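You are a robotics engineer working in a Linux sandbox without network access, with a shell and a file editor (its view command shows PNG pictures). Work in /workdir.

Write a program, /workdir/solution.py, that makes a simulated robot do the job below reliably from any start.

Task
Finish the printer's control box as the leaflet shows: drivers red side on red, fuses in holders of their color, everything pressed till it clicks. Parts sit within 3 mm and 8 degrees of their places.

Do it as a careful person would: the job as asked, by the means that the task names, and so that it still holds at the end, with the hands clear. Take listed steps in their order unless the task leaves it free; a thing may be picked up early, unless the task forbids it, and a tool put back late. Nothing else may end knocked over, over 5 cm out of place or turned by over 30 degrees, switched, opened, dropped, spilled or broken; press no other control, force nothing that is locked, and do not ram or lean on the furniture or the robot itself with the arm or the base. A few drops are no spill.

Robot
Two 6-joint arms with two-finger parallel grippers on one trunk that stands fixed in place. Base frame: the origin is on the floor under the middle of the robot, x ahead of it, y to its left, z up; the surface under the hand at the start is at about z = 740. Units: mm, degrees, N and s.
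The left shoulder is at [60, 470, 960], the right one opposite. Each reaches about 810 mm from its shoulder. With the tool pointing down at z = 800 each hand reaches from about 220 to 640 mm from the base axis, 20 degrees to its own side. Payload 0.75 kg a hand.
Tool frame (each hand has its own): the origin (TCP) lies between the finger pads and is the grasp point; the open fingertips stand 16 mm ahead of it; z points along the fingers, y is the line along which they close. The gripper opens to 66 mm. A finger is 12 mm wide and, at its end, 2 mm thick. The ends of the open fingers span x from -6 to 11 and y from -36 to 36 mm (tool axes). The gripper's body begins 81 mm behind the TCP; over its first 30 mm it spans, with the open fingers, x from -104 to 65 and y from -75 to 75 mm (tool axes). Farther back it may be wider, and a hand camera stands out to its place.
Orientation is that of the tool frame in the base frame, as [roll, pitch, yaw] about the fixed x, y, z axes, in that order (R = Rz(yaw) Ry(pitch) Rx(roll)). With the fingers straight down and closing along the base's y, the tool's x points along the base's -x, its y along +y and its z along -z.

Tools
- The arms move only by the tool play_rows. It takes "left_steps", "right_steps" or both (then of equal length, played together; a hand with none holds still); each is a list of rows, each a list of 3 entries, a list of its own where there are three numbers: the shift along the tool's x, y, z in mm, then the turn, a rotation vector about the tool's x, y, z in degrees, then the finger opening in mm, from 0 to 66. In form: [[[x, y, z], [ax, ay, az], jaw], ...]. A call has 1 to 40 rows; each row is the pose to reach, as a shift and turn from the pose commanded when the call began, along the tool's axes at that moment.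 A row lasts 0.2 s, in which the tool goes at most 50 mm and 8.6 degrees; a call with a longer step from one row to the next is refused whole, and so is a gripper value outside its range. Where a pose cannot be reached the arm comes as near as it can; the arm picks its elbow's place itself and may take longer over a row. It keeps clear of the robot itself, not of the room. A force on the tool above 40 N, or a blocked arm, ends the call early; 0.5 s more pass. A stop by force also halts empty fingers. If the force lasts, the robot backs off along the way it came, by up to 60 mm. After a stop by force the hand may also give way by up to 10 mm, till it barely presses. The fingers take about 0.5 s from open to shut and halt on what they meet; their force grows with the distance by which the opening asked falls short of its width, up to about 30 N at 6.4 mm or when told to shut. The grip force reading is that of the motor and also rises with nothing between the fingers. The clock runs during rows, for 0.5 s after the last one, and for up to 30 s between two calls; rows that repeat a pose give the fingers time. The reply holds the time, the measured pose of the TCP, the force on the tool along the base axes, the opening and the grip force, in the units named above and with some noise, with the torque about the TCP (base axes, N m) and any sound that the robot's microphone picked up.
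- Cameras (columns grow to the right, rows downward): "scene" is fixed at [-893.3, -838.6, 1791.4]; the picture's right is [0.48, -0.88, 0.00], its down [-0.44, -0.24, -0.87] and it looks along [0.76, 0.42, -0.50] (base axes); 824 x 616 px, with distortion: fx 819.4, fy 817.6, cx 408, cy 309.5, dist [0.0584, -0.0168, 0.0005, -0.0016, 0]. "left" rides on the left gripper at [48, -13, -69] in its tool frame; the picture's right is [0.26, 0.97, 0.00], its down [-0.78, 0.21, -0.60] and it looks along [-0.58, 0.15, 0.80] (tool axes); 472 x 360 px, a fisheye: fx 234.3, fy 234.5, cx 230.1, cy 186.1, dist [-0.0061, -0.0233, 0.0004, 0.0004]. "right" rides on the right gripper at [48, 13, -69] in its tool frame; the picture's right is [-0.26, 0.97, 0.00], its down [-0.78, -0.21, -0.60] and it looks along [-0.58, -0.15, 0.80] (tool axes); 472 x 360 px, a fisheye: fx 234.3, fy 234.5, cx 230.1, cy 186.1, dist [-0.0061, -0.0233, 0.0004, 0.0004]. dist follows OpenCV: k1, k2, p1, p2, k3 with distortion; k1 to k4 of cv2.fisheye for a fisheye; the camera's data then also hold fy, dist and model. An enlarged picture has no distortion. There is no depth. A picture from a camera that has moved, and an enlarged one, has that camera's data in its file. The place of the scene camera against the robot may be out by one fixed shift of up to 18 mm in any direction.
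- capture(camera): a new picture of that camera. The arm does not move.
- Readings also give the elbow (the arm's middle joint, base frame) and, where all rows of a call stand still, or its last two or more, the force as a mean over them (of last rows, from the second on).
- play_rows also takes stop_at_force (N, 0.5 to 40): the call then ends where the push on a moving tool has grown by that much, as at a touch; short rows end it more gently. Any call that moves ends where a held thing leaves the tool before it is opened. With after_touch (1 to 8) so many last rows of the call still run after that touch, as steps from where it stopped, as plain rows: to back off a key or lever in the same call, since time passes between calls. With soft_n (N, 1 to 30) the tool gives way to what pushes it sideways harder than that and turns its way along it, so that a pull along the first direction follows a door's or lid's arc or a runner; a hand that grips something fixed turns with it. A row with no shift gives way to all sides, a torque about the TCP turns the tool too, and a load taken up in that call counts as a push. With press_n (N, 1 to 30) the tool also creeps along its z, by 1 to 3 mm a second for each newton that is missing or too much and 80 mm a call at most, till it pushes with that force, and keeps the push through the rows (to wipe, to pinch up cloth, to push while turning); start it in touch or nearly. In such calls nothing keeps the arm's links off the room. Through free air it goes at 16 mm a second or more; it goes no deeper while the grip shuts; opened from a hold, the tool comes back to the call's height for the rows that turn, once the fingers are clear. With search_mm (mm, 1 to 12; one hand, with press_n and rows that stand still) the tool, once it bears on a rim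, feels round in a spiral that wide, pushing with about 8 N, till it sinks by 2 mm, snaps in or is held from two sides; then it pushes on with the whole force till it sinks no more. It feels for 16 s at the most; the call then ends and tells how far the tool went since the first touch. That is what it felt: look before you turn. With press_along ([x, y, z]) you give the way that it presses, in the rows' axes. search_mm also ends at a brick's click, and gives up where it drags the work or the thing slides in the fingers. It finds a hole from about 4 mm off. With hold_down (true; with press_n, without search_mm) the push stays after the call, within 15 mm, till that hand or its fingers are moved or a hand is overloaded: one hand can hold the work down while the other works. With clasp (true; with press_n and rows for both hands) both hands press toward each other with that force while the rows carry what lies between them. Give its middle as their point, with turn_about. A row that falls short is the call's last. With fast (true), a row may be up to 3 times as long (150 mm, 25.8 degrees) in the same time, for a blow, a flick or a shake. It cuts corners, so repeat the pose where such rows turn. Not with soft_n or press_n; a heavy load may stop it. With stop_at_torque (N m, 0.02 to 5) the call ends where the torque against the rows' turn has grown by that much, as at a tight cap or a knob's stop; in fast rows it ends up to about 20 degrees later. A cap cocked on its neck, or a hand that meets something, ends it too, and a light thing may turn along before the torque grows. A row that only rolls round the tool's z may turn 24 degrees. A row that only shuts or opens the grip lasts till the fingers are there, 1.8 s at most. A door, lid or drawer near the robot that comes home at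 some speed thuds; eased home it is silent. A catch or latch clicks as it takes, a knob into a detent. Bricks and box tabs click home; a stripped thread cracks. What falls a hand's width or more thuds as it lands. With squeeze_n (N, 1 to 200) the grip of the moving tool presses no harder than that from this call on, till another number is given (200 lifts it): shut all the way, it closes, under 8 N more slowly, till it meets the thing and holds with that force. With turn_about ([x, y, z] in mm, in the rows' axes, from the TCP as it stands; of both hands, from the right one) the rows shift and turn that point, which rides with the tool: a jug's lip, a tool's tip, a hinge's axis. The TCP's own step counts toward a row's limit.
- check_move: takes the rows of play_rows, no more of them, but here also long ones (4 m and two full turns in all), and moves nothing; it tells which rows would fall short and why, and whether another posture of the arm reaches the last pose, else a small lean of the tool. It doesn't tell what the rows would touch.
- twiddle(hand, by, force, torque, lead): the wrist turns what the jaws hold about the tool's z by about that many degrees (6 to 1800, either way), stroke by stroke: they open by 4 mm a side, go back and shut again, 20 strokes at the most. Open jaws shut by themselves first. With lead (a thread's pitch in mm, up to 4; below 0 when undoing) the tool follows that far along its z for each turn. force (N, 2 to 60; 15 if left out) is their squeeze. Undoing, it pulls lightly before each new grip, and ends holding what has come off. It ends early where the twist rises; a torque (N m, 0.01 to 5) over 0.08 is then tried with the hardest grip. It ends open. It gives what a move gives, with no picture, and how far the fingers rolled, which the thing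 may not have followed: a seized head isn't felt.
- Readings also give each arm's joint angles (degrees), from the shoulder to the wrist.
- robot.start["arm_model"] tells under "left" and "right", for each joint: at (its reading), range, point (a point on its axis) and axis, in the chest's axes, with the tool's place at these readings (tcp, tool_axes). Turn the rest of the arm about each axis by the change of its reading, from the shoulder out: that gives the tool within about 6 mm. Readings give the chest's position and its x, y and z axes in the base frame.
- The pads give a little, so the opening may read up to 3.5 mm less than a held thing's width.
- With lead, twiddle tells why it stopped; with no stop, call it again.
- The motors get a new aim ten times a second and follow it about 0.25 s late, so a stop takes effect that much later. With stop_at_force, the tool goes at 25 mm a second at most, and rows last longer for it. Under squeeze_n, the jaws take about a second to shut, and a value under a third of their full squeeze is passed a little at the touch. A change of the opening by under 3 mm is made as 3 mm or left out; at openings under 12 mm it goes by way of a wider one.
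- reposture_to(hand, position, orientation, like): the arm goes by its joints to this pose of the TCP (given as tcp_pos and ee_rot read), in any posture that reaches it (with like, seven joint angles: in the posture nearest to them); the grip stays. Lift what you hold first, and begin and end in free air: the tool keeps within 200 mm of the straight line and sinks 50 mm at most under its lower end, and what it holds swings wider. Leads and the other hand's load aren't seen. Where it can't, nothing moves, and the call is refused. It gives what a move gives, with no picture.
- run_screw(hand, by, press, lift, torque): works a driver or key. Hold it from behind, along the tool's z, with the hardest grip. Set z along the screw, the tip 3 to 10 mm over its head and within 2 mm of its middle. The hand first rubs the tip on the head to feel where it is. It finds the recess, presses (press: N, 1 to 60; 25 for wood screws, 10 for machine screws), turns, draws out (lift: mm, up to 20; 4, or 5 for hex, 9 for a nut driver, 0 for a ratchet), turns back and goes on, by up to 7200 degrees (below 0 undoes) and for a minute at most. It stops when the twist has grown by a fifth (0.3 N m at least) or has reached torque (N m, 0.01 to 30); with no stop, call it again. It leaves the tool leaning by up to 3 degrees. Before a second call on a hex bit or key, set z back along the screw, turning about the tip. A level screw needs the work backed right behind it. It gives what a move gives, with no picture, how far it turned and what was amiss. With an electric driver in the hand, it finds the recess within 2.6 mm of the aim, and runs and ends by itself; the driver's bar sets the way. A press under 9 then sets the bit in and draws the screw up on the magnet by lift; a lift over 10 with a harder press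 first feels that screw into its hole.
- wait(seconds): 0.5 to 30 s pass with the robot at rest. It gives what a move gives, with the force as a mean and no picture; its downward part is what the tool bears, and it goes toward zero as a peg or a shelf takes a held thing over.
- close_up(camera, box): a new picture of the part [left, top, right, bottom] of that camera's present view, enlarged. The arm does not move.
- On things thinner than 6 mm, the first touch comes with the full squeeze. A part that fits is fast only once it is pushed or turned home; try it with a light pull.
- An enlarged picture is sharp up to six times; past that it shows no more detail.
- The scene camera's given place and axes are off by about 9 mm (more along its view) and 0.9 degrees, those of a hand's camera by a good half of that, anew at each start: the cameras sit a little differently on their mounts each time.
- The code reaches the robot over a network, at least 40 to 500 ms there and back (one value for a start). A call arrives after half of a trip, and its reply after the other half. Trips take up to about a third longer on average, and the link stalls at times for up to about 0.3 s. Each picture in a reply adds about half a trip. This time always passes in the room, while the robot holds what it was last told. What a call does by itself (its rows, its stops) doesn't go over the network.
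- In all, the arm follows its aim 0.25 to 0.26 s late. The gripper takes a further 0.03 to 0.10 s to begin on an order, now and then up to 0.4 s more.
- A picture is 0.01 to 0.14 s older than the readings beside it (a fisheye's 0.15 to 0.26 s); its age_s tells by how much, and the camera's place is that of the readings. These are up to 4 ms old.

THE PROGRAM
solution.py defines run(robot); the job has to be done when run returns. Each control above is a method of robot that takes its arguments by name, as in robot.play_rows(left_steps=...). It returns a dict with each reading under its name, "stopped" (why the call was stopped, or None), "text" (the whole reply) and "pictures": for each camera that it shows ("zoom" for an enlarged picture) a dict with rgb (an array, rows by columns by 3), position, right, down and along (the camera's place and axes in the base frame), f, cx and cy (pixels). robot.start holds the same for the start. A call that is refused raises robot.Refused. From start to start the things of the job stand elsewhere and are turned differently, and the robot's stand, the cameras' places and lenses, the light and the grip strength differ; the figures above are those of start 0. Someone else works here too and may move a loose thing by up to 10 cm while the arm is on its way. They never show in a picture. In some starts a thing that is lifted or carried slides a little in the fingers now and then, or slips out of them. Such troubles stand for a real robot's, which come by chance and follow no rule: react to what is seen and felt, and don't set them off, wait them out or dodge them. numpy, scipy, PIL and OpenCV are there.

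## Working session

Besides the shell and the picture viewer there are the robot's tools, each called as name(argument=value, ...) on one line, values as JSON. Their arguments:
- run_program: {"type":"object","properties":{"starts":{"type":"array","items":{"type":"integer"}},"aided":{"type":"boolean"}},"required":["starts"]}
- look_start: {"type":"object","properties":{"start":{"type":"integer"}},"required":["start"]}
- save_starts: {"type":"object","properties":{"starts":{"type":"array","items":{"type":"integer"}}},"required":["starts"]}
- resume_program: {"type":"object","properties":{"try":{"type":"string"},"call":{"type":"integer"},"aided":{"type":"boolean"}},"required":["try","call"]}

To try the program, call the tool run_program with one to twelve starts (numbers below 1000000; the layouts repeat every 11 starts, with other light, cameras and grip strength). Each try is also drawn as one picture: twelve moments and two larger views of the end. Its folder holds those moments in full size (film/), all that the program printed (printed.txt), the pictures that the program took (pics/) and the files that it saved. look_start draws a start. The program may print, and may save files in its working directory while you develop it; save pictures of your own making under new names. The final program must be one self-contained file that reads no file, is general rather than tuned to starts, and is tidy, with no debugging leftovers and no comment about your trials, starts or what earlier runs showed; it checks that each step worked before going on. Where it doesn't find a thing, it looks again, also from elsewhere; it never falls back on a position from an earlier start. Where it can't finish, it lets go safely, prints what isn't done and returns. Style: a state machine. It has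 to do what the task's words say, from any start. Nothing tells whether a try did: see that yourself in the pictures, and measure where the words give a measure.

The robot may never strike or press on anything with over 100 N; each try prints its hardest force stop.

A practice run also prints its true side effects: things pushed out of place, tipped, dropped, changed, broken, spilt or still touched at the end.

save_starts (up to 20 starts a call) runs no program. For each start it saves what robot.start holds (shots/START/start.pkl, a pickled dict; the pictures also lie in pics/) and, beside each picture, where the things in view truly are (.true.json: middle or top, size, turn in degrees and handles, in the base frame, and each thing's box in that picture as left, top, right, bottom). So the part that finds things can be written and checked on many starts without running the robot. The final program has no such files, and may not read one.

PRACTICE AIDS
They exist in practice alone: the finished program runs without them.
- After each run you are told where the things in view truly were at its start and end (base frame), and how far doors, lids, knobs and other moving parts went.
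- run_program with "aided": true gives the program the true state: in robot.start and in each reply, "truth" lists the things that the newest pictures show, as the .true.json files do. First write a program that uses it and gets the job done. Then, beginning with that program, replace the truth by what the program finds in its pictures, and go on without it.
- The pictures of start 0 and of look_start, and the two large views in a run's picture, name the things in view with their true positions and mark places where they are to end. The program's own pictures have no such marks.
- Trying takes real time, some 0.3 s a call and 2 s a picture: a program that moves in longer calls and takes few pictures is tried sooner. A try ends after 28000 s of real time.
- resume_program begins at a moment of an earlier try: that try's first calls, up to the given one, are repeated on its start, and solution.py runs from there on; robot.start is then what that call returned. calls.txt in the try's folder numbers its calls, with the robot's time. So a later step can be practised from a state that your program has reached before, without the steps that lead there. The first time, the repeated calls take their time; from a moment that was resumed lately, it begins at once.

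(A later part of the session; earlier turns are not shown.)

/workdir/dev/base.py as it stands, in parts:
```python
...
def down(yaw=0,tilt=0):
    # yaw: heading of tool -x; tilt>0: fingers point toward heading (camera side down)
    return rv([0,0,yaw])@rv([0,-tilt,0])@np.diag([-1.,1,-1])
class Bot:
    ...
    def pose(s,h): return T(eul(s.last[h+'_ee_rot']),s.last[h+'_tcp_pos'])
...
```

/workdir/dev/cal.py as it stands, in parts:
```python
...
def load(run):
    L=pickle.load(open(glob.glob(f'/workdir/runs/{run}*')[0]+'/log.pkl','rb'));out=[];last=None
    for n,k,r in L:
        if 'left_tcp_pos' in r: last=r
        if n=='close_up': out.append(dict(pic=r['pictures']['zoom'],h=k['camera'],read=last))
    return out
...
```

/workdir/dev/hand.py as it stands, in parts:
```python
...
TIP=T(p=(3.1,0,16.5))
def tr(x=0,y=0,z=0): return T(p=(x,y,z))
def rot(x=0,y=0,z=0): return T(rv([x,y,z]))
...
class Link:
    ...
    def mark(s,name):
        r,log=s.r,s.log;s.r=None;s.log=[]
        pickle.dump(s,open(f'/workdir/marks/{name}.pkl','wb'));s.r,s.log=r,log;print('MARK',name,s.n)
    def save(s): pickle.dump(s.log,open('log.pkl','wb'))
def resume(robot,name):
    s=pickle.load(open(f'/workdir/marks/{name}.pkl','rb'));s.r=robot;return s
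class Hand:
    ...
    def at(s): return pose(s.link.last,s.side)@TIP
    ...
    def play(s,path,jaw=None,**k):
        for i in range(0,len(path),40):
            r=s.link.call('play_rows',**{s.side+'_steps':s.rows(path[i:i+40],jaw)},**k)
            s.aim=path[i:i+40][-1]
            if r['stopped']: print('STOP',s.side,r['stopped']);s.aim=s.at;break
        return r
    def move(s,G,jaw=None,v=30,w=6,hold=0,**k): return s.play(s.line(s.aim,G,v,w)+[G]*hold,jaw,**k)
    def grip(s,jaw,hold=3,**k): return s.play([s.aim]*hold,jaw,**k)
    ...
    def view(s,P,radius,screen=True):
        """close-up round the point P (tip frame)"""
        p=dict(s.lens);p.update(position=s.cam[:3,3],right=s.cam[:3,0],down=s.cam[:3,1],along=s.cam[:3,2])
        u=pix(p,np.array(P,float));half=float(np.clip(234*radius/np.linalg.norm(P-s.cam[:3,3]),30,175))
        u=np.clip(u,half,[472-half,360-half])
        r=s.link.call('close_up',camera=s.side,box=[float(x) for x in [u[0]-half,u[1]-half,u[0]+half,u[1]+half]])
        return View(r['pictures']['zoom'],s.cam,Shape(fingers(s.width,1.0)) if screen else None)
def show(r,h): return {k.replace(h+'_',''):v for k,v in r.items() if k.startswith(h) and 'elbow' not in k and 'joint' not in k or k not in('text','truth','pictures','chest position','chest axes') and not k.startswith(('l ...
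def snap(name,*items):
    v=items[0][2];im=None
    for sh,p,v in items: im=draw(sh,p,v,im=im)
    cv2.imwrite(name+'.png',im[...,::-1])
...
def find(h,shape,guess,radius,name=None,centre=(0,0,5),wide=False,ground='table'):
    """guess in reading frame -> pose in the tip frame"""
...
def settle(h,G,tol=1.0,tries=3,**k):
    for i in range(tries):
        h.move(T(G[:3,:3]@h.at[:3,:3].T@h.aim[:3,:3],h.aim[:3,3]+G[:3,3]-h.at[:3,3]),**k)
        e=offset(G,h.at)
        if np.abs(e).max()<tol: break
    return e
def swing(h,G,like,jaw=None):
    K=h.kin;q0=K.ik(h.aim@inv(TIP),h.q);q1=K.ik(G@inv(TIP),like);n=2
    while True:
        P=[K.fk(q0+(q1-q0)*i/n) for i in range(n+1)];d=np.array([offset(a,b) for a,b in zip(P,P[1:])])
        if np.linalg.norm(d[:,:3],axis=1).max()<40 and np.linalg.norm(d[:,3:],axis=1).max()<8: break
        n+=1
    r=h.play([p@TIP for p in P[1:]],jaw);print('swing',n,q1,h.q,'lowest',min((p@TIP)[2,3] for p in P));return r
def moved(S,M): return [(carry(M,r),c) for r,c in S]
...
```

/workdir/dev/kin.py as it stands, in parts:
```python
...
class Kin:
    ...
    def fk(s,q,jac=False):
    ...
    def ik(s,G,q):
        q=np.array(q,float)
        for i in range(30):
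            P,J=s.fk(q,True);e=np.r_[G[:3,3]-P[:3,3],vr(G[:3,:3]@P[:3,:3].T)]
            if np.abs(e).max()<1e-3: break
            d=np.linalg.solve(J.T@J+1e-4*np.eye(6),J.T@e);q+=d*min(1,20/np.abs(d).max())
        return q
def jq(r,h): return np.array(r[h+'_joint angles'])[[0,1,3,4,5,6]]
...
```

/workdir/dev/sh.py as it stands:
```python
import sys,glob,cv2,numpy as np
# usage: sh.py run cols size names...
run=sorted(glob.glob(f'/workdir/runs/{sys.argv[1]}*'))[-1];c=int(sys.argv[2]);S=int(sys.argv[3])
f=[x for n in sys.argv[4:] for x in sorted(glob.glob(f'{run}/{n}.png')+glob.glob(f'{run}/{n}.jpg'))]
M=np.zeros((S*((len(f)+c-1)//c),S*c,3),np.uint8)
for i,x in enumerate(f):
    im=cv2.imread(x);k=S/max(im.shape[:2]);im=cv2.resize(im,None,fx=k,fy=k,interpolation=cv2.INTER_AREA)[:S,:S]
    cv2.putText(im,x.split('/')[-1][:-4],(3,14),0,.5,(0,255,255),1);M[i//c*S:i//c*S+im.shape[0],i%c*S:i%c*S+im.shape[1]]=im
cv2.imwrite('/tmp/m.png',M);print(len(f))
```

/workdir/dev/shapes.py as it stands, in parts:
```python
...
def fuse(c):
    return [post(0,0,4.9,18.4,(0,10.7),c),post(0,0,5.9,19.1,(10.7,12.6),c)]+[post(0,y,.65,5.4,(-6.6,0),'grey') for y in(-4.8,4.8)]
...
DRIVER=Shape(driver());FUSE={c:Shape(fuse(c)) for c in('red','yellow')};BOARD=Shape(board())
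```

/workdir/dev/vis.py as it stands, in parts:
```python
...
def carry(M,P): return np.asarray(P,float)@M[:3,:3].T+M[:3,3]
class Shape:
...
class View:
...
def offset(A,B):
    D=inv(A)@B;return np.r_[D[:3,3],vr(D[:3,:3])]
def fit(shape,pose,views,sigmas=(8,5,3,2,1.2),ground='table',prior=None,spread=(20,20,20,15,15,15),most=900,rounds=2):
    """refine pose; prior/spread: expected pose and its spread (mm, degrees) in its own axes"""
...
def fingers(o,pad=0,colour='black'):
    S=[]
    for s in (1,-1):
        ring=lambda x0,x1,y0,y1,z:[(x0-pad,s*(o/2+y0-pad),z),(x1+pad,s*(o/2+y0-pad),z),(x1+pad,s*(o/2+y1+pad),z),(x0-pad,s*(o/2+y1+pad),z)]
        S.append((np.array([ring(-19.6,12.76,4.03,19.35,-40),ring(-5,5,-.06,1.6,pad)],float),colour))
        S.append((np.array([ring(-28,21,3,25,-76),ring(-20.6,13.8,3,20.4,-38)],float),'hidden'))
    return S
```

resume_program(try="015_start1", call=44, aided=true)

```text
start 1: the program ran to its end; ended at 89 s after 19 calls; force stops 0; side effects: cb driver1 is still touched; picture: runs/016_start1/film.png
truly, at the start (base frame, mm): control box middle [394.0, -30.0, 784.0], turned 90.0 degrees; stepper driver middle [464.0, 196.0, 747.0], turned -76.0 degrees; stepper driver middle [473.0, 131.0, 747.0], turned 112.0 degrees; stepper driver middle [674.0, 122.0, 747.0], turned 80.0 degrees; stepper driver middle [533.0, -23.0, 747.0], turned -67.0 degrees; red fuse middle [533.0, -72.0, 743.0], turned -3.0 degrees; yellow fuse middle [295.0, 82.0, 743.0], turned -165.0 degrees; box cover middle [557.0, -237.0, 768.0], turned -174.0 degrees; menu knob middle [536.0, 97.0, 749.0], turned 33.0 degrees; fuse rack middle [647.0, 205.0, 746.0], turned -90.0 degrees
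truly, at the end (base frame, mm): control box middle [397.0, -31.0, 784.0], turned 87.0 degrees; stepper driver middle [464.0, 196.0, 747.0], turned -76.0 degrees; stepper driver middle [372.0, -93.0, 801.0], turned 87.0 degrees; stepper driver middle [674.0, 122.0, 747.0], turned 80.0 degrees; stepper driver middle [533.0, -23.0, 747.0], turned -67.0 degrees; red fuse middle [533.0, -72.0, 743.0], turned -3.0 degrees; yellow fuse middle [295.0, 82.0, 743.0], turned -165.0 degrees; box cover middle [557.0, -237.0, 768.0], turned -174.0 degrees; menu knob middle [536.0, 97.0, 749.0], turned 33.0 degrees; fuse rack middle [647.0, 205.0, 746.0], turned -90.0 degrees
[48.22 33.48 76.75  4.67 71.44 49.89]
c0 0.71 [0.52 0.5  0.69 0.58 0.47 0.18] rel [-3.66  0.17 58.9   0.17 -0.03 -2.56]
Y 0.74 [0.2  0.29 0.87 1.06 0.5  0.5 ] [-0.97 -0.07  6.44] [176.    -1.15  89.9 ]
c1 0.69 [0.31 0.55 0.52 0.63 0.35 0.12] rel [ 2.5  -1.63 22.16  1.54  0.94  0.19]
Y 0.72 [0.14 0.21 0.64 0.78 0.38 0.39] [-1.01 -0.07  6.45] [175.81  -1.1   89.83]
c2 0.68 [0.27 0.56 0.54 0.64 0.29 0.13] rel [ 3.74 -0.93 15.79 -2.79 -0.96  0.15]
Y 0.70 [0.15 0.22 0.66 0.87 0.4  0.39] [-1.06 -0.08  6.59] [175.93  -1.07  89.8 ]
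c3 0.62 [0.28 0.54 0.58 0.62 0.31 0.12] rel [-0.06 -1.04  9.19  0.92  0.4   0.11]
Y 0.72 [0.14 0.21 0.64 0.83 0.38 0.39] [-1.06 -0.1   6.62] [175.93  -1.1   89.78]
c4 0.66 [0.29 0.53 0.57 0.58 0.32 0.12] rel [ 0.1   0.23  9.95  0.03  0.2  -0.21]
Y 0.71 [0.14 0.21 0.64 0.84 0.39 0.39] [-1.08 -0.11  6.62] [175.9   -1.13  89.77]
c5 0.67 [0.28 0.52 0.53 0.58 0.31 0.11] rel [-0.34  0.08  9.12  0.33 -0.29 -0.  ]
MARK hover 59
{'stopped': None, 'time_s': 84.0, 'tcp_pos': [375.2, -91.6, 819.0], 'ee_rot': [177.3, -3.7, 179.0], 'wrist_force': [0.8, 0.5, 4.5], 'torque': [-0.13, 0.04, -0.07], 'grip_width': 8.0, 'gripper_force': 33.0}
Y 0.70 [0.14 0.22 0.65 0.81 0.41 0.39] [-1.04 -0.12  6.56] [175.91  -1.2   89.77]
d0 0.69 [0.27 0.48 0.52 0.53 0.3  0.11] rel [ 0.3   0.13  2.33 -0.65 -0.05  0.02]
MARK in 61
{'stopped': None, 'time_s': 88.5, 'tcp_pos': [375.5, -91.3, 818.5], 'ee_rot': [177.1, -3.6, 179.0], 'wrist_force': [-2.0, -3.9, 15.9], 'mean force': [-2.49, -3.07, 15.81], 'torque': [-0.31, 0.24, -0.02], 'grip_width': 8.0, 'gripper_force': 32.8} ght_gripper_force: 32.8
right_joint angles: [48.3, 37.5, 0.0, 81.1, 5.3, 61.6, 46.8]
right_elbow: [212.9, -297.8, 1161.9]
right joints allow a turn about the tool's z of: [120.0, -220.0]
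chest position: [-0.3, -0.2, 960.0]
chest axes: [[1.0, 0.0, 0.0003], [0.0, 1.0, 0.0001], [-0.0003, -0.0001, 1.0]]
Y 0.69 [0.17 0.24 0.72 0.87 0.42 0.4 ] [-1.02 -0.16  6.49] [175.81  -1.42  89.81]
d1 0.68 [0.27 0.49 0.51 0.54 0.29 0.11] rel [ 0.5  -0.04  2.09 -0.98 -0.02 -0.05]
```

```bash
cd /workdir && python3 dev/sh.py 016 3 600 'c[0135]' 'd?'
cat > solution.py <<'EOF'
import sys; sys.path.insert(0,'/workdir/dev')
from hand import *
def run(robot):
    k=resume(robot,'in');L,R=k.L,k.R;Y=k.Y
    for n in (18,21,24,27,30):
        r=R.play([R.aim]*10,press_n=n);print(n,show(r,'right'))
    R.view(carry(Y,(0,0,-3)),35)
    print(show(R.grip(20,3),'right'))
    print(show(R.move(tr(z=50)@R.aim),'right'))
    R.view(np.array([0,0,40.]),35)
    k.mark('one')
    k.save()
EOF
```

```text
6
```

View /tmp/m.png

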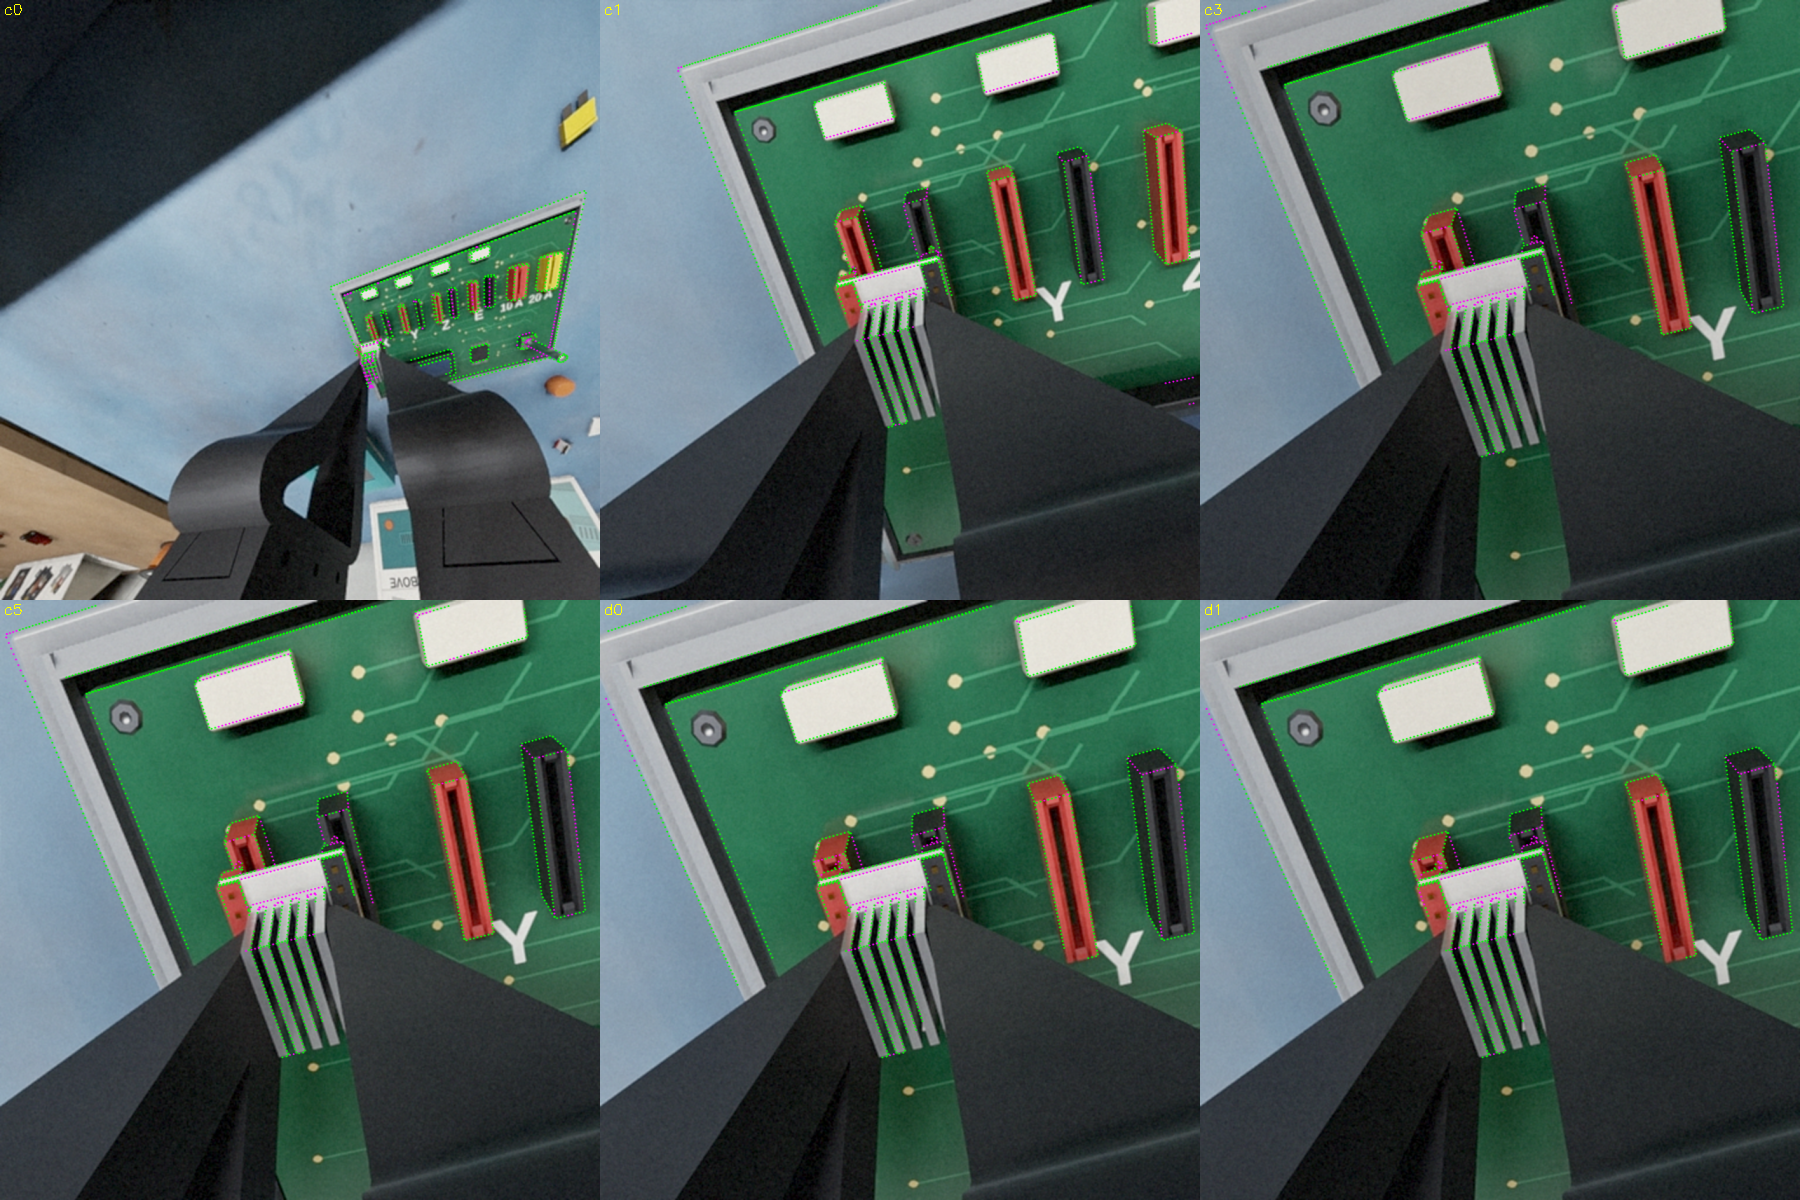

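resume_program(try="016_start1", call=61, aided=true)

```text
start 1: the program ran to its end; ended at 103 s after 9 calls; force stops 0; side effects: none; picture: runs/017_start1/film.png
truly, at the start (base frame, mm): control box middle [394.0, -30.0, 784.0], turned 90.0 degrees; stepper driver middle [464.0, 196.0, 747.0], turned -76.0 degrees; stepper driver middle [473.0, 131.0, 747.0], turned 112.0 degrees; stepper driver middle [674.0, 122.0, 747.0], turned 80.0 degrees; stepper driver middle [533.0, -23.0, 747.0], turned -67.0 degrees; red fuse middle [533.0, -72.0, 743.0], turned -3.0 degrees; yellow fuse middle [295.0, 82.0, 743.0], turned -165.0 degrees; box cover middle [557.0, -237.0, 768.0], turned -174.0 degrees; menu knob middle [536.0, 97.0, 749.0], turned 33.0 degrees; fuse rack middle [647.0, 205.0, 746.0], turned -90.0 degrees
truly, at the end (base frame, mm): control box middle [397.0, -32.0, 784.0], turned 87.0 degrees; stepper driver middle [464.0, 196.0, 747.0], turned -76.0 degrees; stepper driver middle [372.0, -94.0, 800.0], turned 87.0 degrees; stepper driver middle [674.0, 122.0, 747.0], turned 80.0 degrees; stepper driver middle [533.0, -23.0, 747.0], turned -67.0 degrees; red fuse middle [533.0, -72.0, 743.0], turned -3.0 degrees; yellow fuse middle [295.0, 82.0, 743.0], turned -165.0 degrees; box cover middle [557.0, -237.0, 768.0], turned -174.0 degrees; menu knob middle [536.0, 97.0, 749.0], turned 33.0 degrees; fuse rack middle [647.0, 205.0, 746.0], turned -90.0 degrees
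18 {'stopped': None, 'time_s': 87.3, 'tcp_pos': [374.9, -91.5, 815.5], 'ee_rot': [177.1, -3.6, 179.2], 'wrist_force': [-4.0, -5.7, 18.1], 'mean force': [-3.38, -4.12, 17.22], 'torque': [-0.27, 0.17, 0.03], 'grip_width': 8.0, 'gripper_force': 33.2, 'heard': 'snap'}
21 {'stopped': None, 'time_s': 90.1, 'tcp_pos': [374.9, -91.5, 815.4], 'ee_rot': [177.1, -3.6, 179.2], 'wrist_force': [-3.1, -5.5, 21.2], 'mean force': [-3.83, -5.46, 21.6], 'torque': [-0.39, 0.31, 0.04], 'grip_width': 8.0, 'gripper_force': 32.7}
24 {'stopped': None, 'time_s': 92.9, 'tcp_pos': [375.0, -91.4, 815.3], 'ee_rot': [177.0, -3.6, 179.2], 'wrist_force': [-5.1, -6.1, 25.2], 'mean force': [-4.92, -6.65, 24.79], 'torque': [-0.52, 0.33, 0.08], 'grip_width': 8.1, 'gripper_force': 32.7}
27 {'stopped': None, 'time_s': 95.7, 'tcp_pos': [375.1, -91.3, 815.3], 'ee_rot': [177.0, -3.5, 179.2], 'wrist_force': [-5.9, -8.3, 27.7], 'mean force': [-6.32, -8.29, 28.06], 'torque': [-0.48, 0.38, 0.06], 'grip_width': 8.1, 'gripper_force': 32.9}
30 {'stopped': None, 'time_s': 98.5, 'tcp_pos': [375.2, -91.3, 815.2], 'ee_rot': [176.9, -3.5, 179.2], 'wrist_force': [-7.5, -10.0, 31.6], 'mean force': [-7.54, -10.1, 31.42], 'torque': [-0.52, 0.37, 0.06], 'grip_width': 8.1, 'gripper_force': 33.4}
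{'stopped': None, 'time_s': 101.2, 'tcp_pos': [375.0, -90.7, 815.5], 'ee_rot': [176.8, -3.5, 179.2], 'wrist_force': [1.4, 0.5, 0.0], 'mean force': [1.18, 1.57, 0.36], 'torque': [0.0, -0.03, -0.02], 'grip_width': 20.1, 'gripper_force': 0.1}
{'stopped': None, 'time_s': 102.4, 'tcp_pos': [368.3, -96.8, 825.1], 'ee_rot': [178.9, -4.9, 179.2], 'wrist_force': [-0.9, 1.2, -3.9], 'torque': [0.04, -0.02, 0.04], 'grip_width': 20.4, 'gripper_force': 1.2}
MARK one 70
```

```bash
cd /workdir && tail -8 runs/009_start7/printed.txt | cut -c1-700; python3 - <<'EOF'
import pickle
L=pickle.load(open('/workdir/runs/017_start1/log.pkl','rb'))
for n,k,r in L[:1]+L[-3:-1]:
    print(n,k);print('\n'.join(l for l in r['text'].split('\n') if not l.startswith(('left','chest')))[:900])
EOF
python3 dev/sh.py 017 2 600 'pics/*zoom'
```

```text
left_wrist_force: [-0.5, -0.1, -0.2]
left_mean force: [0.05, -0.03, -0.1]
left_torque: [-0.02, 0.03, -0.04]
left_gr
[328.4, -250.5, 757.6] [0.3, 0.5, 5.7]
[328.6, -250.5, 757.2] [-179.9, -0.2, -159.7] [-7.2, -4.4, 27.1] None
[328.6, -250.5, 757.2] [-7.3, -4.6, 27.0]
[324.6, -254.9, 769.5] [1.3, 1.7, -4.6]
play_rows {'right_steps': [[[2.0872192862952943e-14, -3.2839591114151833e-15, -1.4210854715202004e-14], [0.0, 0.0, 0.0], 0.0], [[2.0872192862952943e-14, -3.2839591114151833e-15, -1.4210854715202004e-14], [0.0, 0.0, 0.0], 0.0], [[2.0872192862952943e-14, -3.2839591114151833e-15, -1.4210854715202004e-14], [0.0, 0.0, 0.0], 0.0], [[2.0872192862952943e-14, -3.2839591114151833e-15, -1.4210854715202004e-14], [0.0, 0.0, 0.0], 0.0], [[2.0872192862952943e-14, -3.2839591114151833e-15, -1.4210854715202004e-14], [0.0, 0.0, 0.0], 0.0], [[2.0872192862952943e-14, -3.2839591114151833e-15, -1.4210854715202004e-14], [0.0, 0.0, 0.0], 0.0], [[2.0872192862952943e-14, -3.2839591114151833e-15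, -1.4210854715202004e-14], [0.0, 0.0, 0.0], 0.0], [[2.0872192862952943e-14, -3.2839591114151833e-15, -1.4210854715202004e-14], [0.0, 0.0, 0.0], 0.0], [[2.0872192862952943e-14, -3.2839591114151833e-15, -1.4210854715202004e-14], [0.0, 0.0, 0.0], 0.0], [[2.0872192862952943e-14, -3.2839591114151833e-15, -1.4210854715202004e-14], [0.0, 0.0, 0.0], 0.0]], 'press_n': 18}
time_s: 87.3
right_tcp_pos: [374.9, -91.5, 815.5]
right_ee_rot: [177.1, -3.6, 179.2]
right_wrist_force: [-4.0, -5.7, 18.1]
right_mean force: [-3.38, -4.12, 17.22]
right_torque: [-0.27, 0.17, 0.03]
right_grip_width: 8.0
right_gripper_force: 33.2
right_joint angles: [48.3, 37.8, 0.0, 81.4, 5.3, 61.2, 46.6]
right_elbow: [213.0, -297.0, 1160.9]
right joints allow a turn about the tool's z of: [120.0, -220.0]
heard: snap
play_rows {'right_steps': [[[2.0872192862952943e-14, -3.2839591114151833e-15, -1.4210854715202004e-14], [0.0, 0.0, 0.0], 20.0], [[2.0872192862952943e-14, -3.2839591114151833e-15, -1.4210854715202004e-14], [0.0, 0.0, 0.0], 20.0], [[2.0872192862952943e-14, -3.2839591114151833e-15, -1.4210854715202004e-14], [0.0, 0.0, 0.0], 20.0]]}
time_s: 101.2
right_tcp_pos: [375.0, -90.7, 815.5]
right_ee_rot: [176.8, -3.5, 179.2]
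right_wrist_force: [1.4, 0.5, 0.0]
right_mean force: [1.18, 1.57, 0.36]
right_torque: [0.0, -0.03, -0.02]
right_grip_width: 20.1
right_gripper_force: 0.1
right_joint angles: [48.3, 37.7, 0.0, 81.6, 5.5, 60.8, 46.5]
right_elbow: [212.9, -297.9, 1160.9]
right joints allow a turn about the tool's z of: [120.0, -220.0]
play_rows {'right_steps': [[[1.7809653670713241, 0.873820913388901, -24.92116769681185], [0.0, 0.0, 0.0], 20.0], [[3.5619307341425706, 1.7476418267778338, -49.8423353936238], [0.0, 0.0, 0.0], 20.0]]}
time_s: 102.4
right_tcp_pos: [368.3, -96.8, 825.1]
right_ee_rot: [178.9, -4.9, 179.2]
right_wrist_force: [-0.9, 1.2, -3.9]
right_torque: [0.04, -0.02, 0.04]
right_grip_width: 20.4
right_gripper_force: 1.2
right_joint angles: [48.6, 36.8, 0.0, 81.2, 5.0, 64.5, 47.2]
right_elbow: [210.0, -300.0, 1164.9]
right joints allow a turn about the tool's z of: [120.0, -220.0]
3
```

View /tmp/m.png

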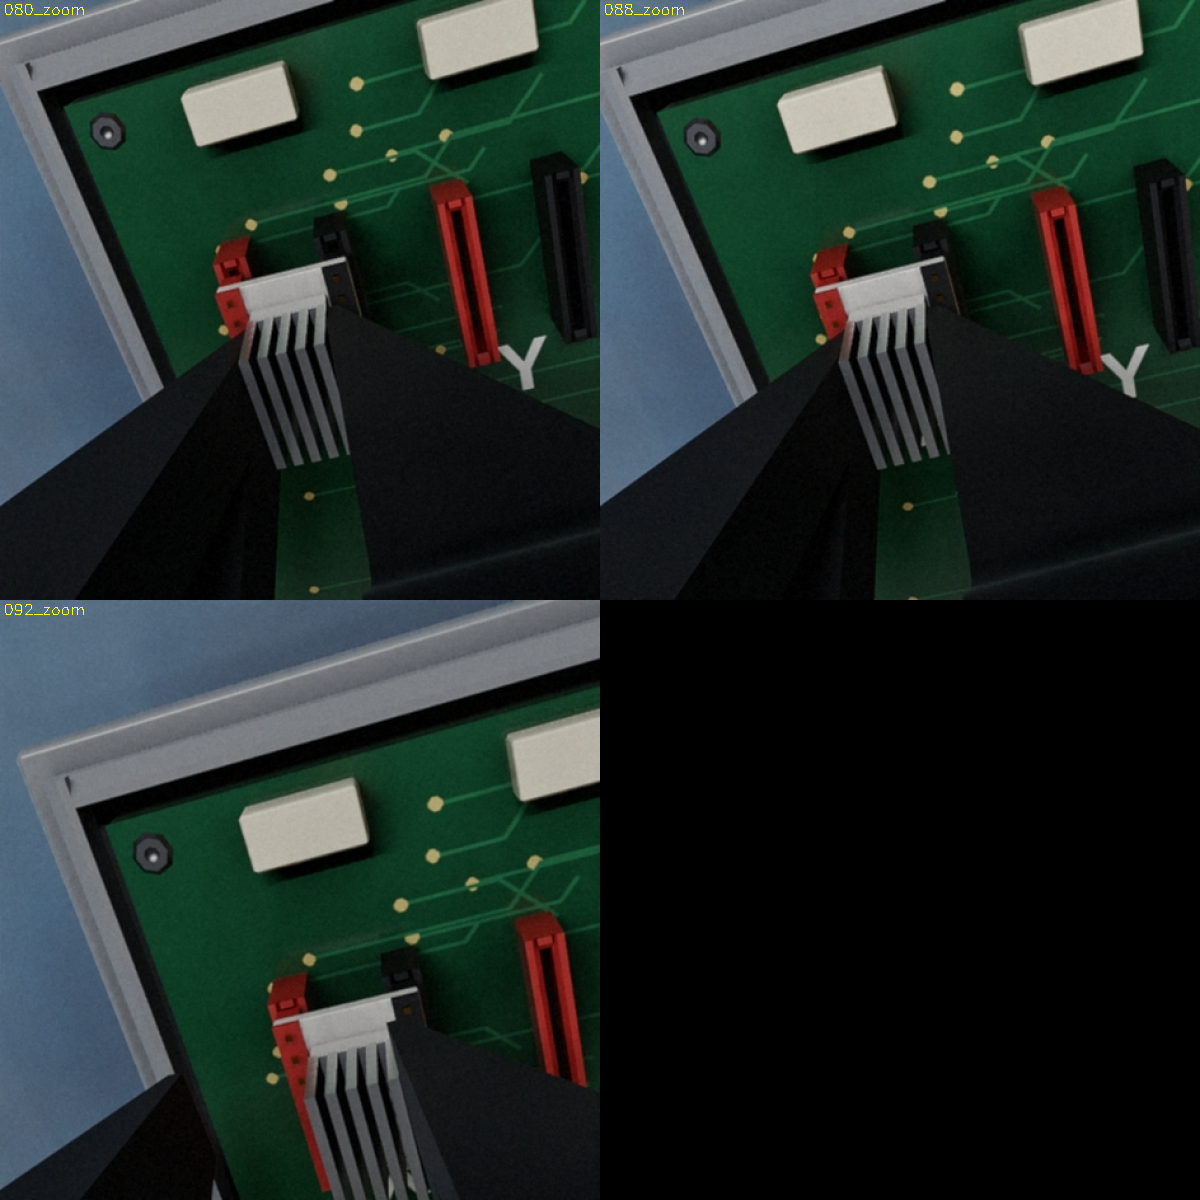

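```bash
cd /workdir && cat > /tmp/k1.py <<'EOF'
import sys; sys.path.insert(0,'/workdir/dev')
from hand import *
import glob
def data(runs,start,h):
    st=pickle.load(open(f'/workdir/shots/{start}/start.pkl','rb'));K=Kin(st,h);aim=pose(st,h);out=[]
    for run in runs:
        L=pickle.load(open(glob.glob(f'/workdir/runs/{run}*')[0]+'/log.pkl','rb'))
        for n,k,r in L:
            if n!='play_rows' or h+'_steps' not in k: continue
            if 'press_n' in k or r['stopped']: return out
            row=k[h+'_steps'][-1];aim=aim@T(rv(row[1]),row[0]);P=pose(r,h);q=K.ik(P,jq(r,h));c=K.ik(aim,q)
            J=K.fk(q,True)[1];tau=J[:3].T@np.array(r[h+'_wrist_force'])*180/np.pi/1000+J[3:].T@np.array(r[h+'_torque'])
            out.append((c-q,tau,q))
    return out
for runs,s,h in [(['011'],1,'right'),(['006'],1,'right'),(['006'],1,'left'),(['009'],7,'right')]:
    d=data(runs,s,h);e=np.array([x[0] for x in d]);t=np.array([x[1] for x in d]);print(runs,h,len(d))
    for j in range(6):
        A=np.c_[e[:,j],np.ones(len(e))];x,*_=np.linalg.lstsq(A,t[:,j],rcond=None);print(j,'Nm/rad %.1f'%(x[0]*180/np.pi),'zero at %.2f'%(-x[1]/x[0]),'res %.3f'%np.std(A@x-t[:,j]),'tau sd %.2f'%t[:,j].std(),'range',t[:,j].min().round(2),t[:,j].max().round(2))
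EOF
python3 /tmp/k1.py
```

```text
['011'] right 36
0 Nm/rad -68.1 zero at -0.12 res 0.284 tau sd 0.30 range -0.76 0.43
1 Nm/rad -58.4 zero at -0.10 res 0.527 tau sd 0.67 range -1.46 0.91
2 Nm/rad -153.8 zero at 0.31 res 0.666 tau sd 1.05 range -1.24 2.11
3 Nm/rad -6.6 zero at 0.37 res 0.119 tau sd 0.12 range -0.28 0.25
4 Nm/rad -65.9 zero at -0.24 res 0.571 tau sd 0.61 range -0.79 1.39
5 Nm/rad -6.9 zero at 0.26 res 0.039 tau sd 0.04 range -0.06 0.13
['006'] right 11
0 Nm/rad -20.8 zero at -0.33 res 0.219 tau sd 0.23 range -0.47 0.25
1 Nm/rad 23.9 zero at -2.26 res 0.503 tau sd 0.58 range -0.21 1.74
2 Nm/rad -175.2 zero at 0.45 res 1.590 tau sd 1.95 range -1.98 2.92
3 Nm/rad 0.5 zero at 2.90 res 0.084 tau sd 0.08 range -0.14 0.2
4 Nm/rad -45.4 zero at 0.42 res 1.643 tau sd 1.66 range -1.87 2.46
5 Nm/rad -10.3 zero at 0.12 res 0.017 tau sd 0.06 range -0.07 0.08
['006'] left 46
0 Nm/rad 3.1 zero at 0.00 res 0.320 tau sd 0.33 range -0.75 0.94
1 Nm/rad -7.8 zero at 0.51 res 0.905 tau sd 0.94 range -2.76 1.68
2 Nm/rad 1.3 zero at 21.04 res 1.225 tau sd 1.23 range -3.21 2.23
3 Nm/rad 7.8 zero at 0.07 res 0.132 tau sd 0.14 range -0.27 0.31
4 Nm/rad -1.1 zero at -20.91 res 1.024 tau sd 1.02 range -3.07 1.46
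5 Nm/rad -0.2 zero at 2.81 res 0.055 tau sd 0.06 range -0.09 0.1
['009'] right 202
0 Nm/rad -26.7 zero at -0.07 res 0.179 tau sd 0.19 range -0.49 0.52
1 Nm/rad -11.4 zero at 0.39 res 0.372 tau sd 0.38 range -0.95 0.98
2 Nm/rad -138.3 zero at -0.04 res 0.694 tau sd 0.82 range -1.99 2.31
3 Nm/rad -5.2 zero at -0.72 res 0.095 tau sd 0.10 range -0.32 0.3
4 Nm/rad -11.7 zero at -0.31 res 0.454 tau sd 0.46 range -1.15 1.04
5 Nm/rad -2.6 zero at 0.12 res 0.042 tau sd 0.04 range -0.12 0.13
```

```bash
cd /workdir
cat >> dev/hand.py <<'EOF'
STIFF=np.array([43,265,227,10.9,37,10.4])
def loaded(h,A,F):
    """aim that adds the force F (on the work) to the aim A"""
    q=h.kin.ik(A@inv(TIP),h.q);P,J=h.kin.fk(h.kin.ik(h.at@inv(TIP),h.q),True);r=(P@TIP)[:3,3]-P[:3,3]
    tau=(J[:3].T@F*180/np.pi+J[3:].T@np.cross(r,F))/1000
    return h.kin.fk(q+np.degrees(tau/STIFF))@TIP
def findbox(h,B,rad,name,wide=0,at=(0,0,50),extra=[]):
    v=h.view(carry(inv(h.at)@B,at),rad)
    if extra: v.screen=Shape(fingers(h.width,1)+extra)
    c=[fit(BOARD,inv(h.at)@tr(x,y)@B,[v],(16,12,8,5,3,2,1.2),most=400) for x in np.arange(-wide,wide+1,8) for y in np.arange(-wide,wide+1,8)]
    X,sc,sd=max(c,key=lambda f:f[1]);snap(name,(BOARD,X,v));print(name,'%.2f'%sc,sd,(h.at@X)[:3,3],ele((h.at@X)[:3,:3]))
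    return h.at@X
EOF
cat > solution.py <<'EOF'
import sys; sys.path.insert(0,'/workdir/dev')
from hand import *
def run(robot):
    k=resume(robot,'one');L,R=k.L,k.R;B=k.B;R.aim=R.at
    R.move(tr(z=50)@R.aim)
    g=tr(-33,-31,49.5)@rot(x=180)
    print(R.kin.ik(B@g@inv(TIP),R.q),R.kin.ik(B@g@rot(z=180)@inv(TIP),R.q))
    g=g@rot(z=180)
    settle(R,B@tr(z=55)@g,jaw=40,tol=3)
    B=findbox(R,B,90,'e0',8)
    settle(R,B@tr(z=15)@g,jaw=40,tol=2)
    B=findbox(R,B,60,'e1',0,(-33,-20,50))
    print(settle(R,B@g,v=8,tol=1.5))
    print(show(R.grip(0,4),'right'))
    B=findbox(R,B,60,'e2',0,(-33,-20,50));X=inv(R.at)@B;k.mark('boxgrip')
    A=R.aim;n=B[:3,2]
    B2=B@tr(-100,20)@rot(z=20)
    print(show(R.move(B2@inv(B)@A,v=10,w=2),'right'))
    B=findbox(R,R.at@X,60,'e3',0,(-33,-20,50));print('slip',offset(X,inv(R.at)@B),'miss',offset(B2,B))
    print(show(R.grip(40,3),'right'))
    R.move(tr(z=100)@R.aim)
    B=findbox(R,B,110,'e4',8);k.B=B
    k.mark('dragged')
    k.save()
EOF
```

```text
(no output)
```

resume_program(try="017_start1", call=70, aided=true)

```text
start 1: the program ran to its end; ended at 128 s after 19 calls; force stops 0; side effects: none; picture: runs/018_start1/film.png
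truly, at the start (base frame, mm): control box middle [394.0, -30.0, 784.0], turned 90.0 degrees; stepper driver middle [464.0, 196.0, 747.0], turned -76.0 degrees; stepper driver middle [473.0, 131.0, 747.0], turned 112.0 degrees; stepper driver middle [674.0, 122.0, 747.0], turned 80.0 degrees; stepper driver middle [533.0, -23.0, 747.0], turned -67.0 degrees; red fuse middle [533.0, -72.0, 743.0], turned -3.0 degrees; yellow fuse middle [295.0, 82.0, 743.0], turned -165.0 degrees; box cover middle [557.0, -237.0, 768.0], turned -174.0 degrees; menu knob middle [536.0, 97.0, 749.0], turned 33.0 degrees; fuse rack middle [647.0, 205.0, 746.0], turned -90.0 degrees
truly, at the end (base frame, mm): control box middle [371.0, -100.0, 784.0], turned 102.0 degrees; stepper driver middle [464.0, 196.0, 747.0], turned -76.0 degrees; stepper driver middle [362.0, -166.0, 800.0], turned 101.0 degrees; stepper driver middle [674.0, 122.0, 747.0], turned 80.0 degrees; stepper driver middle [533.0, -23.0, 747.0], turned -67.0 degrees; red fuse middle [533.0, -72.0, 743.0], turned -3.0 degrees; yellow fuse middle [295.0, 82.0, 743.0], turned -165.0 degrees; box cover middle [557.0, -237.0, 768.0], turned -174.0 degrees; fuse rack middle [647.0, 205.0, 746.0], turned -90.0 degrees
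[ 47.69  47.76  64.17   0.91  66.62 138.11] [ 48.13  48.81  62.08   0.83  67.71 -41.41]
e0 0.58 [0.24 0.29 0.28 0.38 0.29 0.13] [395.95 -26.63 739.5 ] [-0.94 -1.7  89.08]
e1 0.51 [0.16 0.18 0.18 0.27 0.18 0.09] [395.12 -27.58 739.43] [-0.51 -1.54 89.29]
[ 0.91 -0.87  0.26 -0.3   0.14  0.19]
{'stopped': None, 'time_s': 120.1, 'tcp_pos': [425.6, -60.3, 804.5], 'ee_rot': [180.0, 1.5, -90.9], 'wrist_force': [-2.9, -2.2, 3.3], 'mean force': [-3.42, -3.09, 2.5], 'torque': [-0.2, -0.06, -0.04], 'grip_width': 23.8, 'gripper_force': 33.2}
e2 0.50 [0.18 0.17 0.22 0.28 0.21 0.11] [395.32 -27.89 739.31] [-0.38 -1.64 89.3 ]
MARK boxgrip 84
{'stopped': None, 'time_s': 123.5, 'tcp_pos': [406.2, -123.8, 803.6], 'ee_rot': [-178.0, 2.7, -70.3], 'wrist_force': [4.0, 14.2, 1.6], 'torque': [-0.13, 0.28, -0.5], 'grip_width': 25.2, 'gripper_force': 32.8}
e3 0.18 [0.26 0.27 0.26 0.44 0.3  0.17] [369.02 -99.44 739.62] [  0.51  -2.6  106.35]
slip [ 2.2  -1.74  1.38  2.73  0.29 -3.55] miss [28.32 -4.55  2.53  1.32 -1.18 -2.97]
{'stopped': None, 'time_s': 126.2, 'tcp_pos': [407.0, -124.9, 803.7], 'ee_rot': [-177.9, 2.6, -70.5], 'wrist_force': [-0.8, -0.8, -0.9], 'mean force': [-0.39, -0.55, -0.28], 'torque': [0.07, -0.02, 0.01], 'grip_width': 40.0, 'gripper_force': 0.0}
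e4 0.67 [0.34 0.42 0.38 0.51 0.32 0.15] [369.23 -94.41 739.94] [ -1.05  -1.69 103.31]
MARK dragged 89
```

```bash
cd /workdir
cat > /tmp/c2.py <<'EOF'
import sys; sys.path.insert(0,'/workdir/dev')
from hand import *
from cal import *
k=pickle.load(open('/workdir/marks/given.pkl','rb'));k2=pickle.load(open('/workdir/marks/hover.pkl','rb'))
Z=load('015')
def V(z,h): return View(z['pic'],h.cam,Shape(fingers(z['read'][h.side+'_grip_width'],.5)))
v=V(Z[-1],k.R)
for Y in (k.Y,k2.Y):
    for s in ((8,5,3,2,1.2),(2,1.2)):
        P,sc,sd=fit(DRIVER,Y,[v],s,'any');print(sc,P[:3,3],ele(P[:3,:3]),sd)
EOF
python3 /tmp/c2.py
cat > solution.py <<'EOF'
import sys; sys.path.insert(0,'/workdir/dev')
from hand import *
def run(robot):
    k=resume(robot,'dragged');L,R=k.L,k.R;B=k.B;F=FUSE['yellow']
    swing(R,T(down(40),[300,-280,1020]),[40,0,80,0,90,0])
    W=tr(295,82,740)@rot(z=-165+180)@tr(3,0,0)
    g=tr(-3.5,0,1.0)@rot(x=180)
    swing(L,T(down(-60),[295,82,950]),[30,20,80,0,80,0],jaw=40)
    swing(L,tr(z=120)@W@g,[30,20,80,0,80,100]);L.move(tr(z=50)@W@g)
    X=find(L,F,W@FLAT,45,'a0',wide=15);W=L.at@X@inv(FLAT)
    print(settle(L,W@tr(z=15)@g))
    X=find(L,F,W@FLAT,25,'a1');W=L.at@X@inv(FLAT)
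    print(settle(L,W@g,jaw=32,v=8))
    X=find(L,F,W@FLAT,20,'a2');W=L.at@X@inv(FLAT);print('off',offset(W@g,L.at))
    print(show(L.grip(0,4),'left'))
    L.move(tr(z=200)@L.aim)
    X=find(L,F,L.at@X,20,'a4');k.X=X
    swing(L,T(down(-60),[295,82,950]),[30,20,80,0,80,0])
    D=tr(300,-80,960)@rot(z=114)
    G=D@inv(X);swing(L,G,[26,0,120,0,-80,0])
    X=find(L,F,L.at@X,20,'a5');k.X=X
    gr=tr(z=4)@rot(z=90)@rot(x=180);k.gr=gr
    D=L.at@X;k.D=D
    Gr=D@tr(z=70)@gr;swing(R,Gr,[50,20,80,0,70,20],jaw=30)
    k.mark('meet2')
    both=Shape(fuse('yellow')+moved(fingers(L.width),inv(X)))
    Y=find(R,both,k.D,50,'b0',wide=25,ground='any');D=R.at@Y
    print(settle(R,D@tr(z=25)@gr,jaw=26))
    Y=find(R,both,D,25,'b1',ground='any');D=R.at@Y
    print(settle(R,D@tr(z=12)@gr,jaw=22))
    Y=find(R,both,D,25,'b2',ground='any');D=R.at@Y
    print(settle(R,D@gr,jaw=18))
    Y=find(R,both,D,20,'b3',ground='any');D=R.at@Y;print('off',offset(D@gr,R.at))
    print(show(R.grip(0,4),'right'))
    Y=find(R,both,R.at@Y,20,'b4',ground='any')
    X=find(L,F,L.at@X,20,'b5',ground='any')
    print(show(L.grip(34,3),'left'))
    print(show(L.move(L.aim@tr(z=-50)),'left'))
    Y=find(R,F,R.at@Y,20,'b6',ground='any');k.Y=Y
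    L.view(np.array([0,0,45.]),30)
    k.mark('given2')
    k.save()
EOF
```

```text
0.6507960604393852 [-0.49  0.14  2.99] [175.47  -1.4   89.67] [0.07 0.1  0.31 0.36 0.19 0.19]
0.6475021321537762 [-0.48  0.13  2.97] [175.49  -1.44  89.67] [0.06 0.1  0.3  0.36 0.19 0.19]
0.6506120154146089 [-0.5   0.13  3.01] [175.47  -1.41  89.65] [0.07 0.1  0.31 0.36 0.19 0.19]
0.364754560902191 [-0.42 -0.21  6.07] [179.31  -0.52  91.18] [0.09 0.23 0.52 0.7  0.28 0.29]
```

resume_program(try="018_start1", call=89, aided=true)

```text
start 1: the program crashed; ended at 155 s after 17 calls; force stops 0; side effects: none; picture: runs/019_start1/film.png
truly, at the start (base frame, mm): control box middle [394.0, -30.0, 784.0], turned 90.0 degrees; stepper driver middle [464.0, 196.0, 747.0], turned -76.0 degrees; stepper driver middle [473.0, 131.0, 747.0], turned 112.0 degrees; stepper driver middle [674.0, 122.0, 747.0], turned 80.0 degrees; stepper driver middle [533.0, -23.0, 747.0], turned -67.0 degrees; red fuse middle [533.0, -72.0, 743.0], turned -3.0 degrees; yellow fuse middle [295.0, 82.0, 743.0], turned -165.0 degrees; box cover middle [557.0, -237.0, 768.0], turned -174.0 degrees; menu knob middle [536.0, 97.0, 749.0], turned 33.0 degrees; fuse rack middle [647.0, 205.0, 746.0], turned -90.0 degrees
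truly, at the end (base frame, mm): control box middle [371.0, -100.0, 784.0], turned 102.0 degrees; stepper driver middle [362.0, -166.0, 800.0], turned 101.0 degrees; stepper driver middle [674.0, 122.0, 747.0], turned 80.0 degrees; stepper driver middle [533.0, -23.0, 747.0], turned -67.0 degrees; red fuse middle [533.0, -72.0, 743.0], turned -3.0 degrees; yellow fuse middle [295.0, 82.0, 743.0], turned -165.0 degrees; box cover middle [557.0, -237.0, 768.0], turned -174.0 degrees; menu knob middle [536.0, 97.0, 749.0], turned 33.0 degrees; fuse rack middle [647.0, 205.0, 746.0], turned -90.0 degrees
swing 9 [ 38.38  -9.22 104.85  -0.    84.41  -1.66] [ 38.4 -10.  104.    0.3  84.6  -2. ] lowest 869.3578572799714
swing 14 [58.81 20.66 79.6  -0.   79.79 -1.24] [58.5 20.9 80.8 -0.2 79.2 -1. ] lowest 892.1749606943504
swing 32 [ 59.24  25.22  90.21  -0.05  64.57 254.22] [ 58.8  24.2  87.    0.2  69.5 174.8] lowest 860.9998634527178
a0 score 0.36 sd [1.72 0.42 0.33 1.1  5.11 3.69] X [ -1.77 -12.35  77.24] [-138.01   88.53  -34.29]
[ -5.85   2.26 -59.63  -2.47  -0.92  74.56]
a1 score 0.36 sd [0.77 0.1  0.61 0.64 0.79 0.93] X [ -1.9  -10.54  74.31] [-21.84  56.03  89.11]
[ 37.   -12.97 -64.37 -31.09 -22.56  65.66]
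a2 score 0.36 sd [0.51 0.06 0.55 0.49 0.58 0.6 ] X [ 0.95 -7.15 70.32] [-17.64  50.04  94.79]
off [ 43.19 -12.35 -58.76 -34.23 -28.09  64.18]
{'stopped': None, 'time_s': 151.9, 'tcp_pos': [297.3, 85.6, 825.2], 'ee_rot': [178.2, 1.0, -61.1], 'wrist_force': [-1.9, 0.6, 1.2], 'mean force': [-0.76, 0.69, 1.43], 'torque': [-0.04, -0.04, -0.04], 'grip_width': 0.0, 'gripper_force': 25.8}
a4 score 0.00 sd [7.93 1.   8.69 5.88 7.53 7.86] X [-1.24 -6.8  69.89] [-16.44  49.89  95.74]
Traceback (most recent call last):
  File "solution.py", line 18, in run
    swing(L,T(down(-60),[295,82,950]),[30,20,80,0,80,0])
    ~~~~~^^^^^^^^^^^^^^^^^^^^^^^^^^^^^^^^^^^^^^^^^^^^^^^
  File "/workdir/dev/hand.py", line 99, in swing
    r=h.play([p@TIP for p in P[1:]],jaw);print('swing',n,q1,h.q,'lowest',min((p@TIP)[2,3] for p in P));return r
  File "/workdir/dev/hand.py", line 49, in play
    r=s.link.call('play_rows',**{s.side+'_steps':s.rows(path[i:i+40],jaw)},**k)
  File "/workdir/dev/hand.py", line 13, in call
    r=getattr(s.r,name)(**k);s.n+=1
Refused: row 1 steps farther than a row can; nothing moved
```

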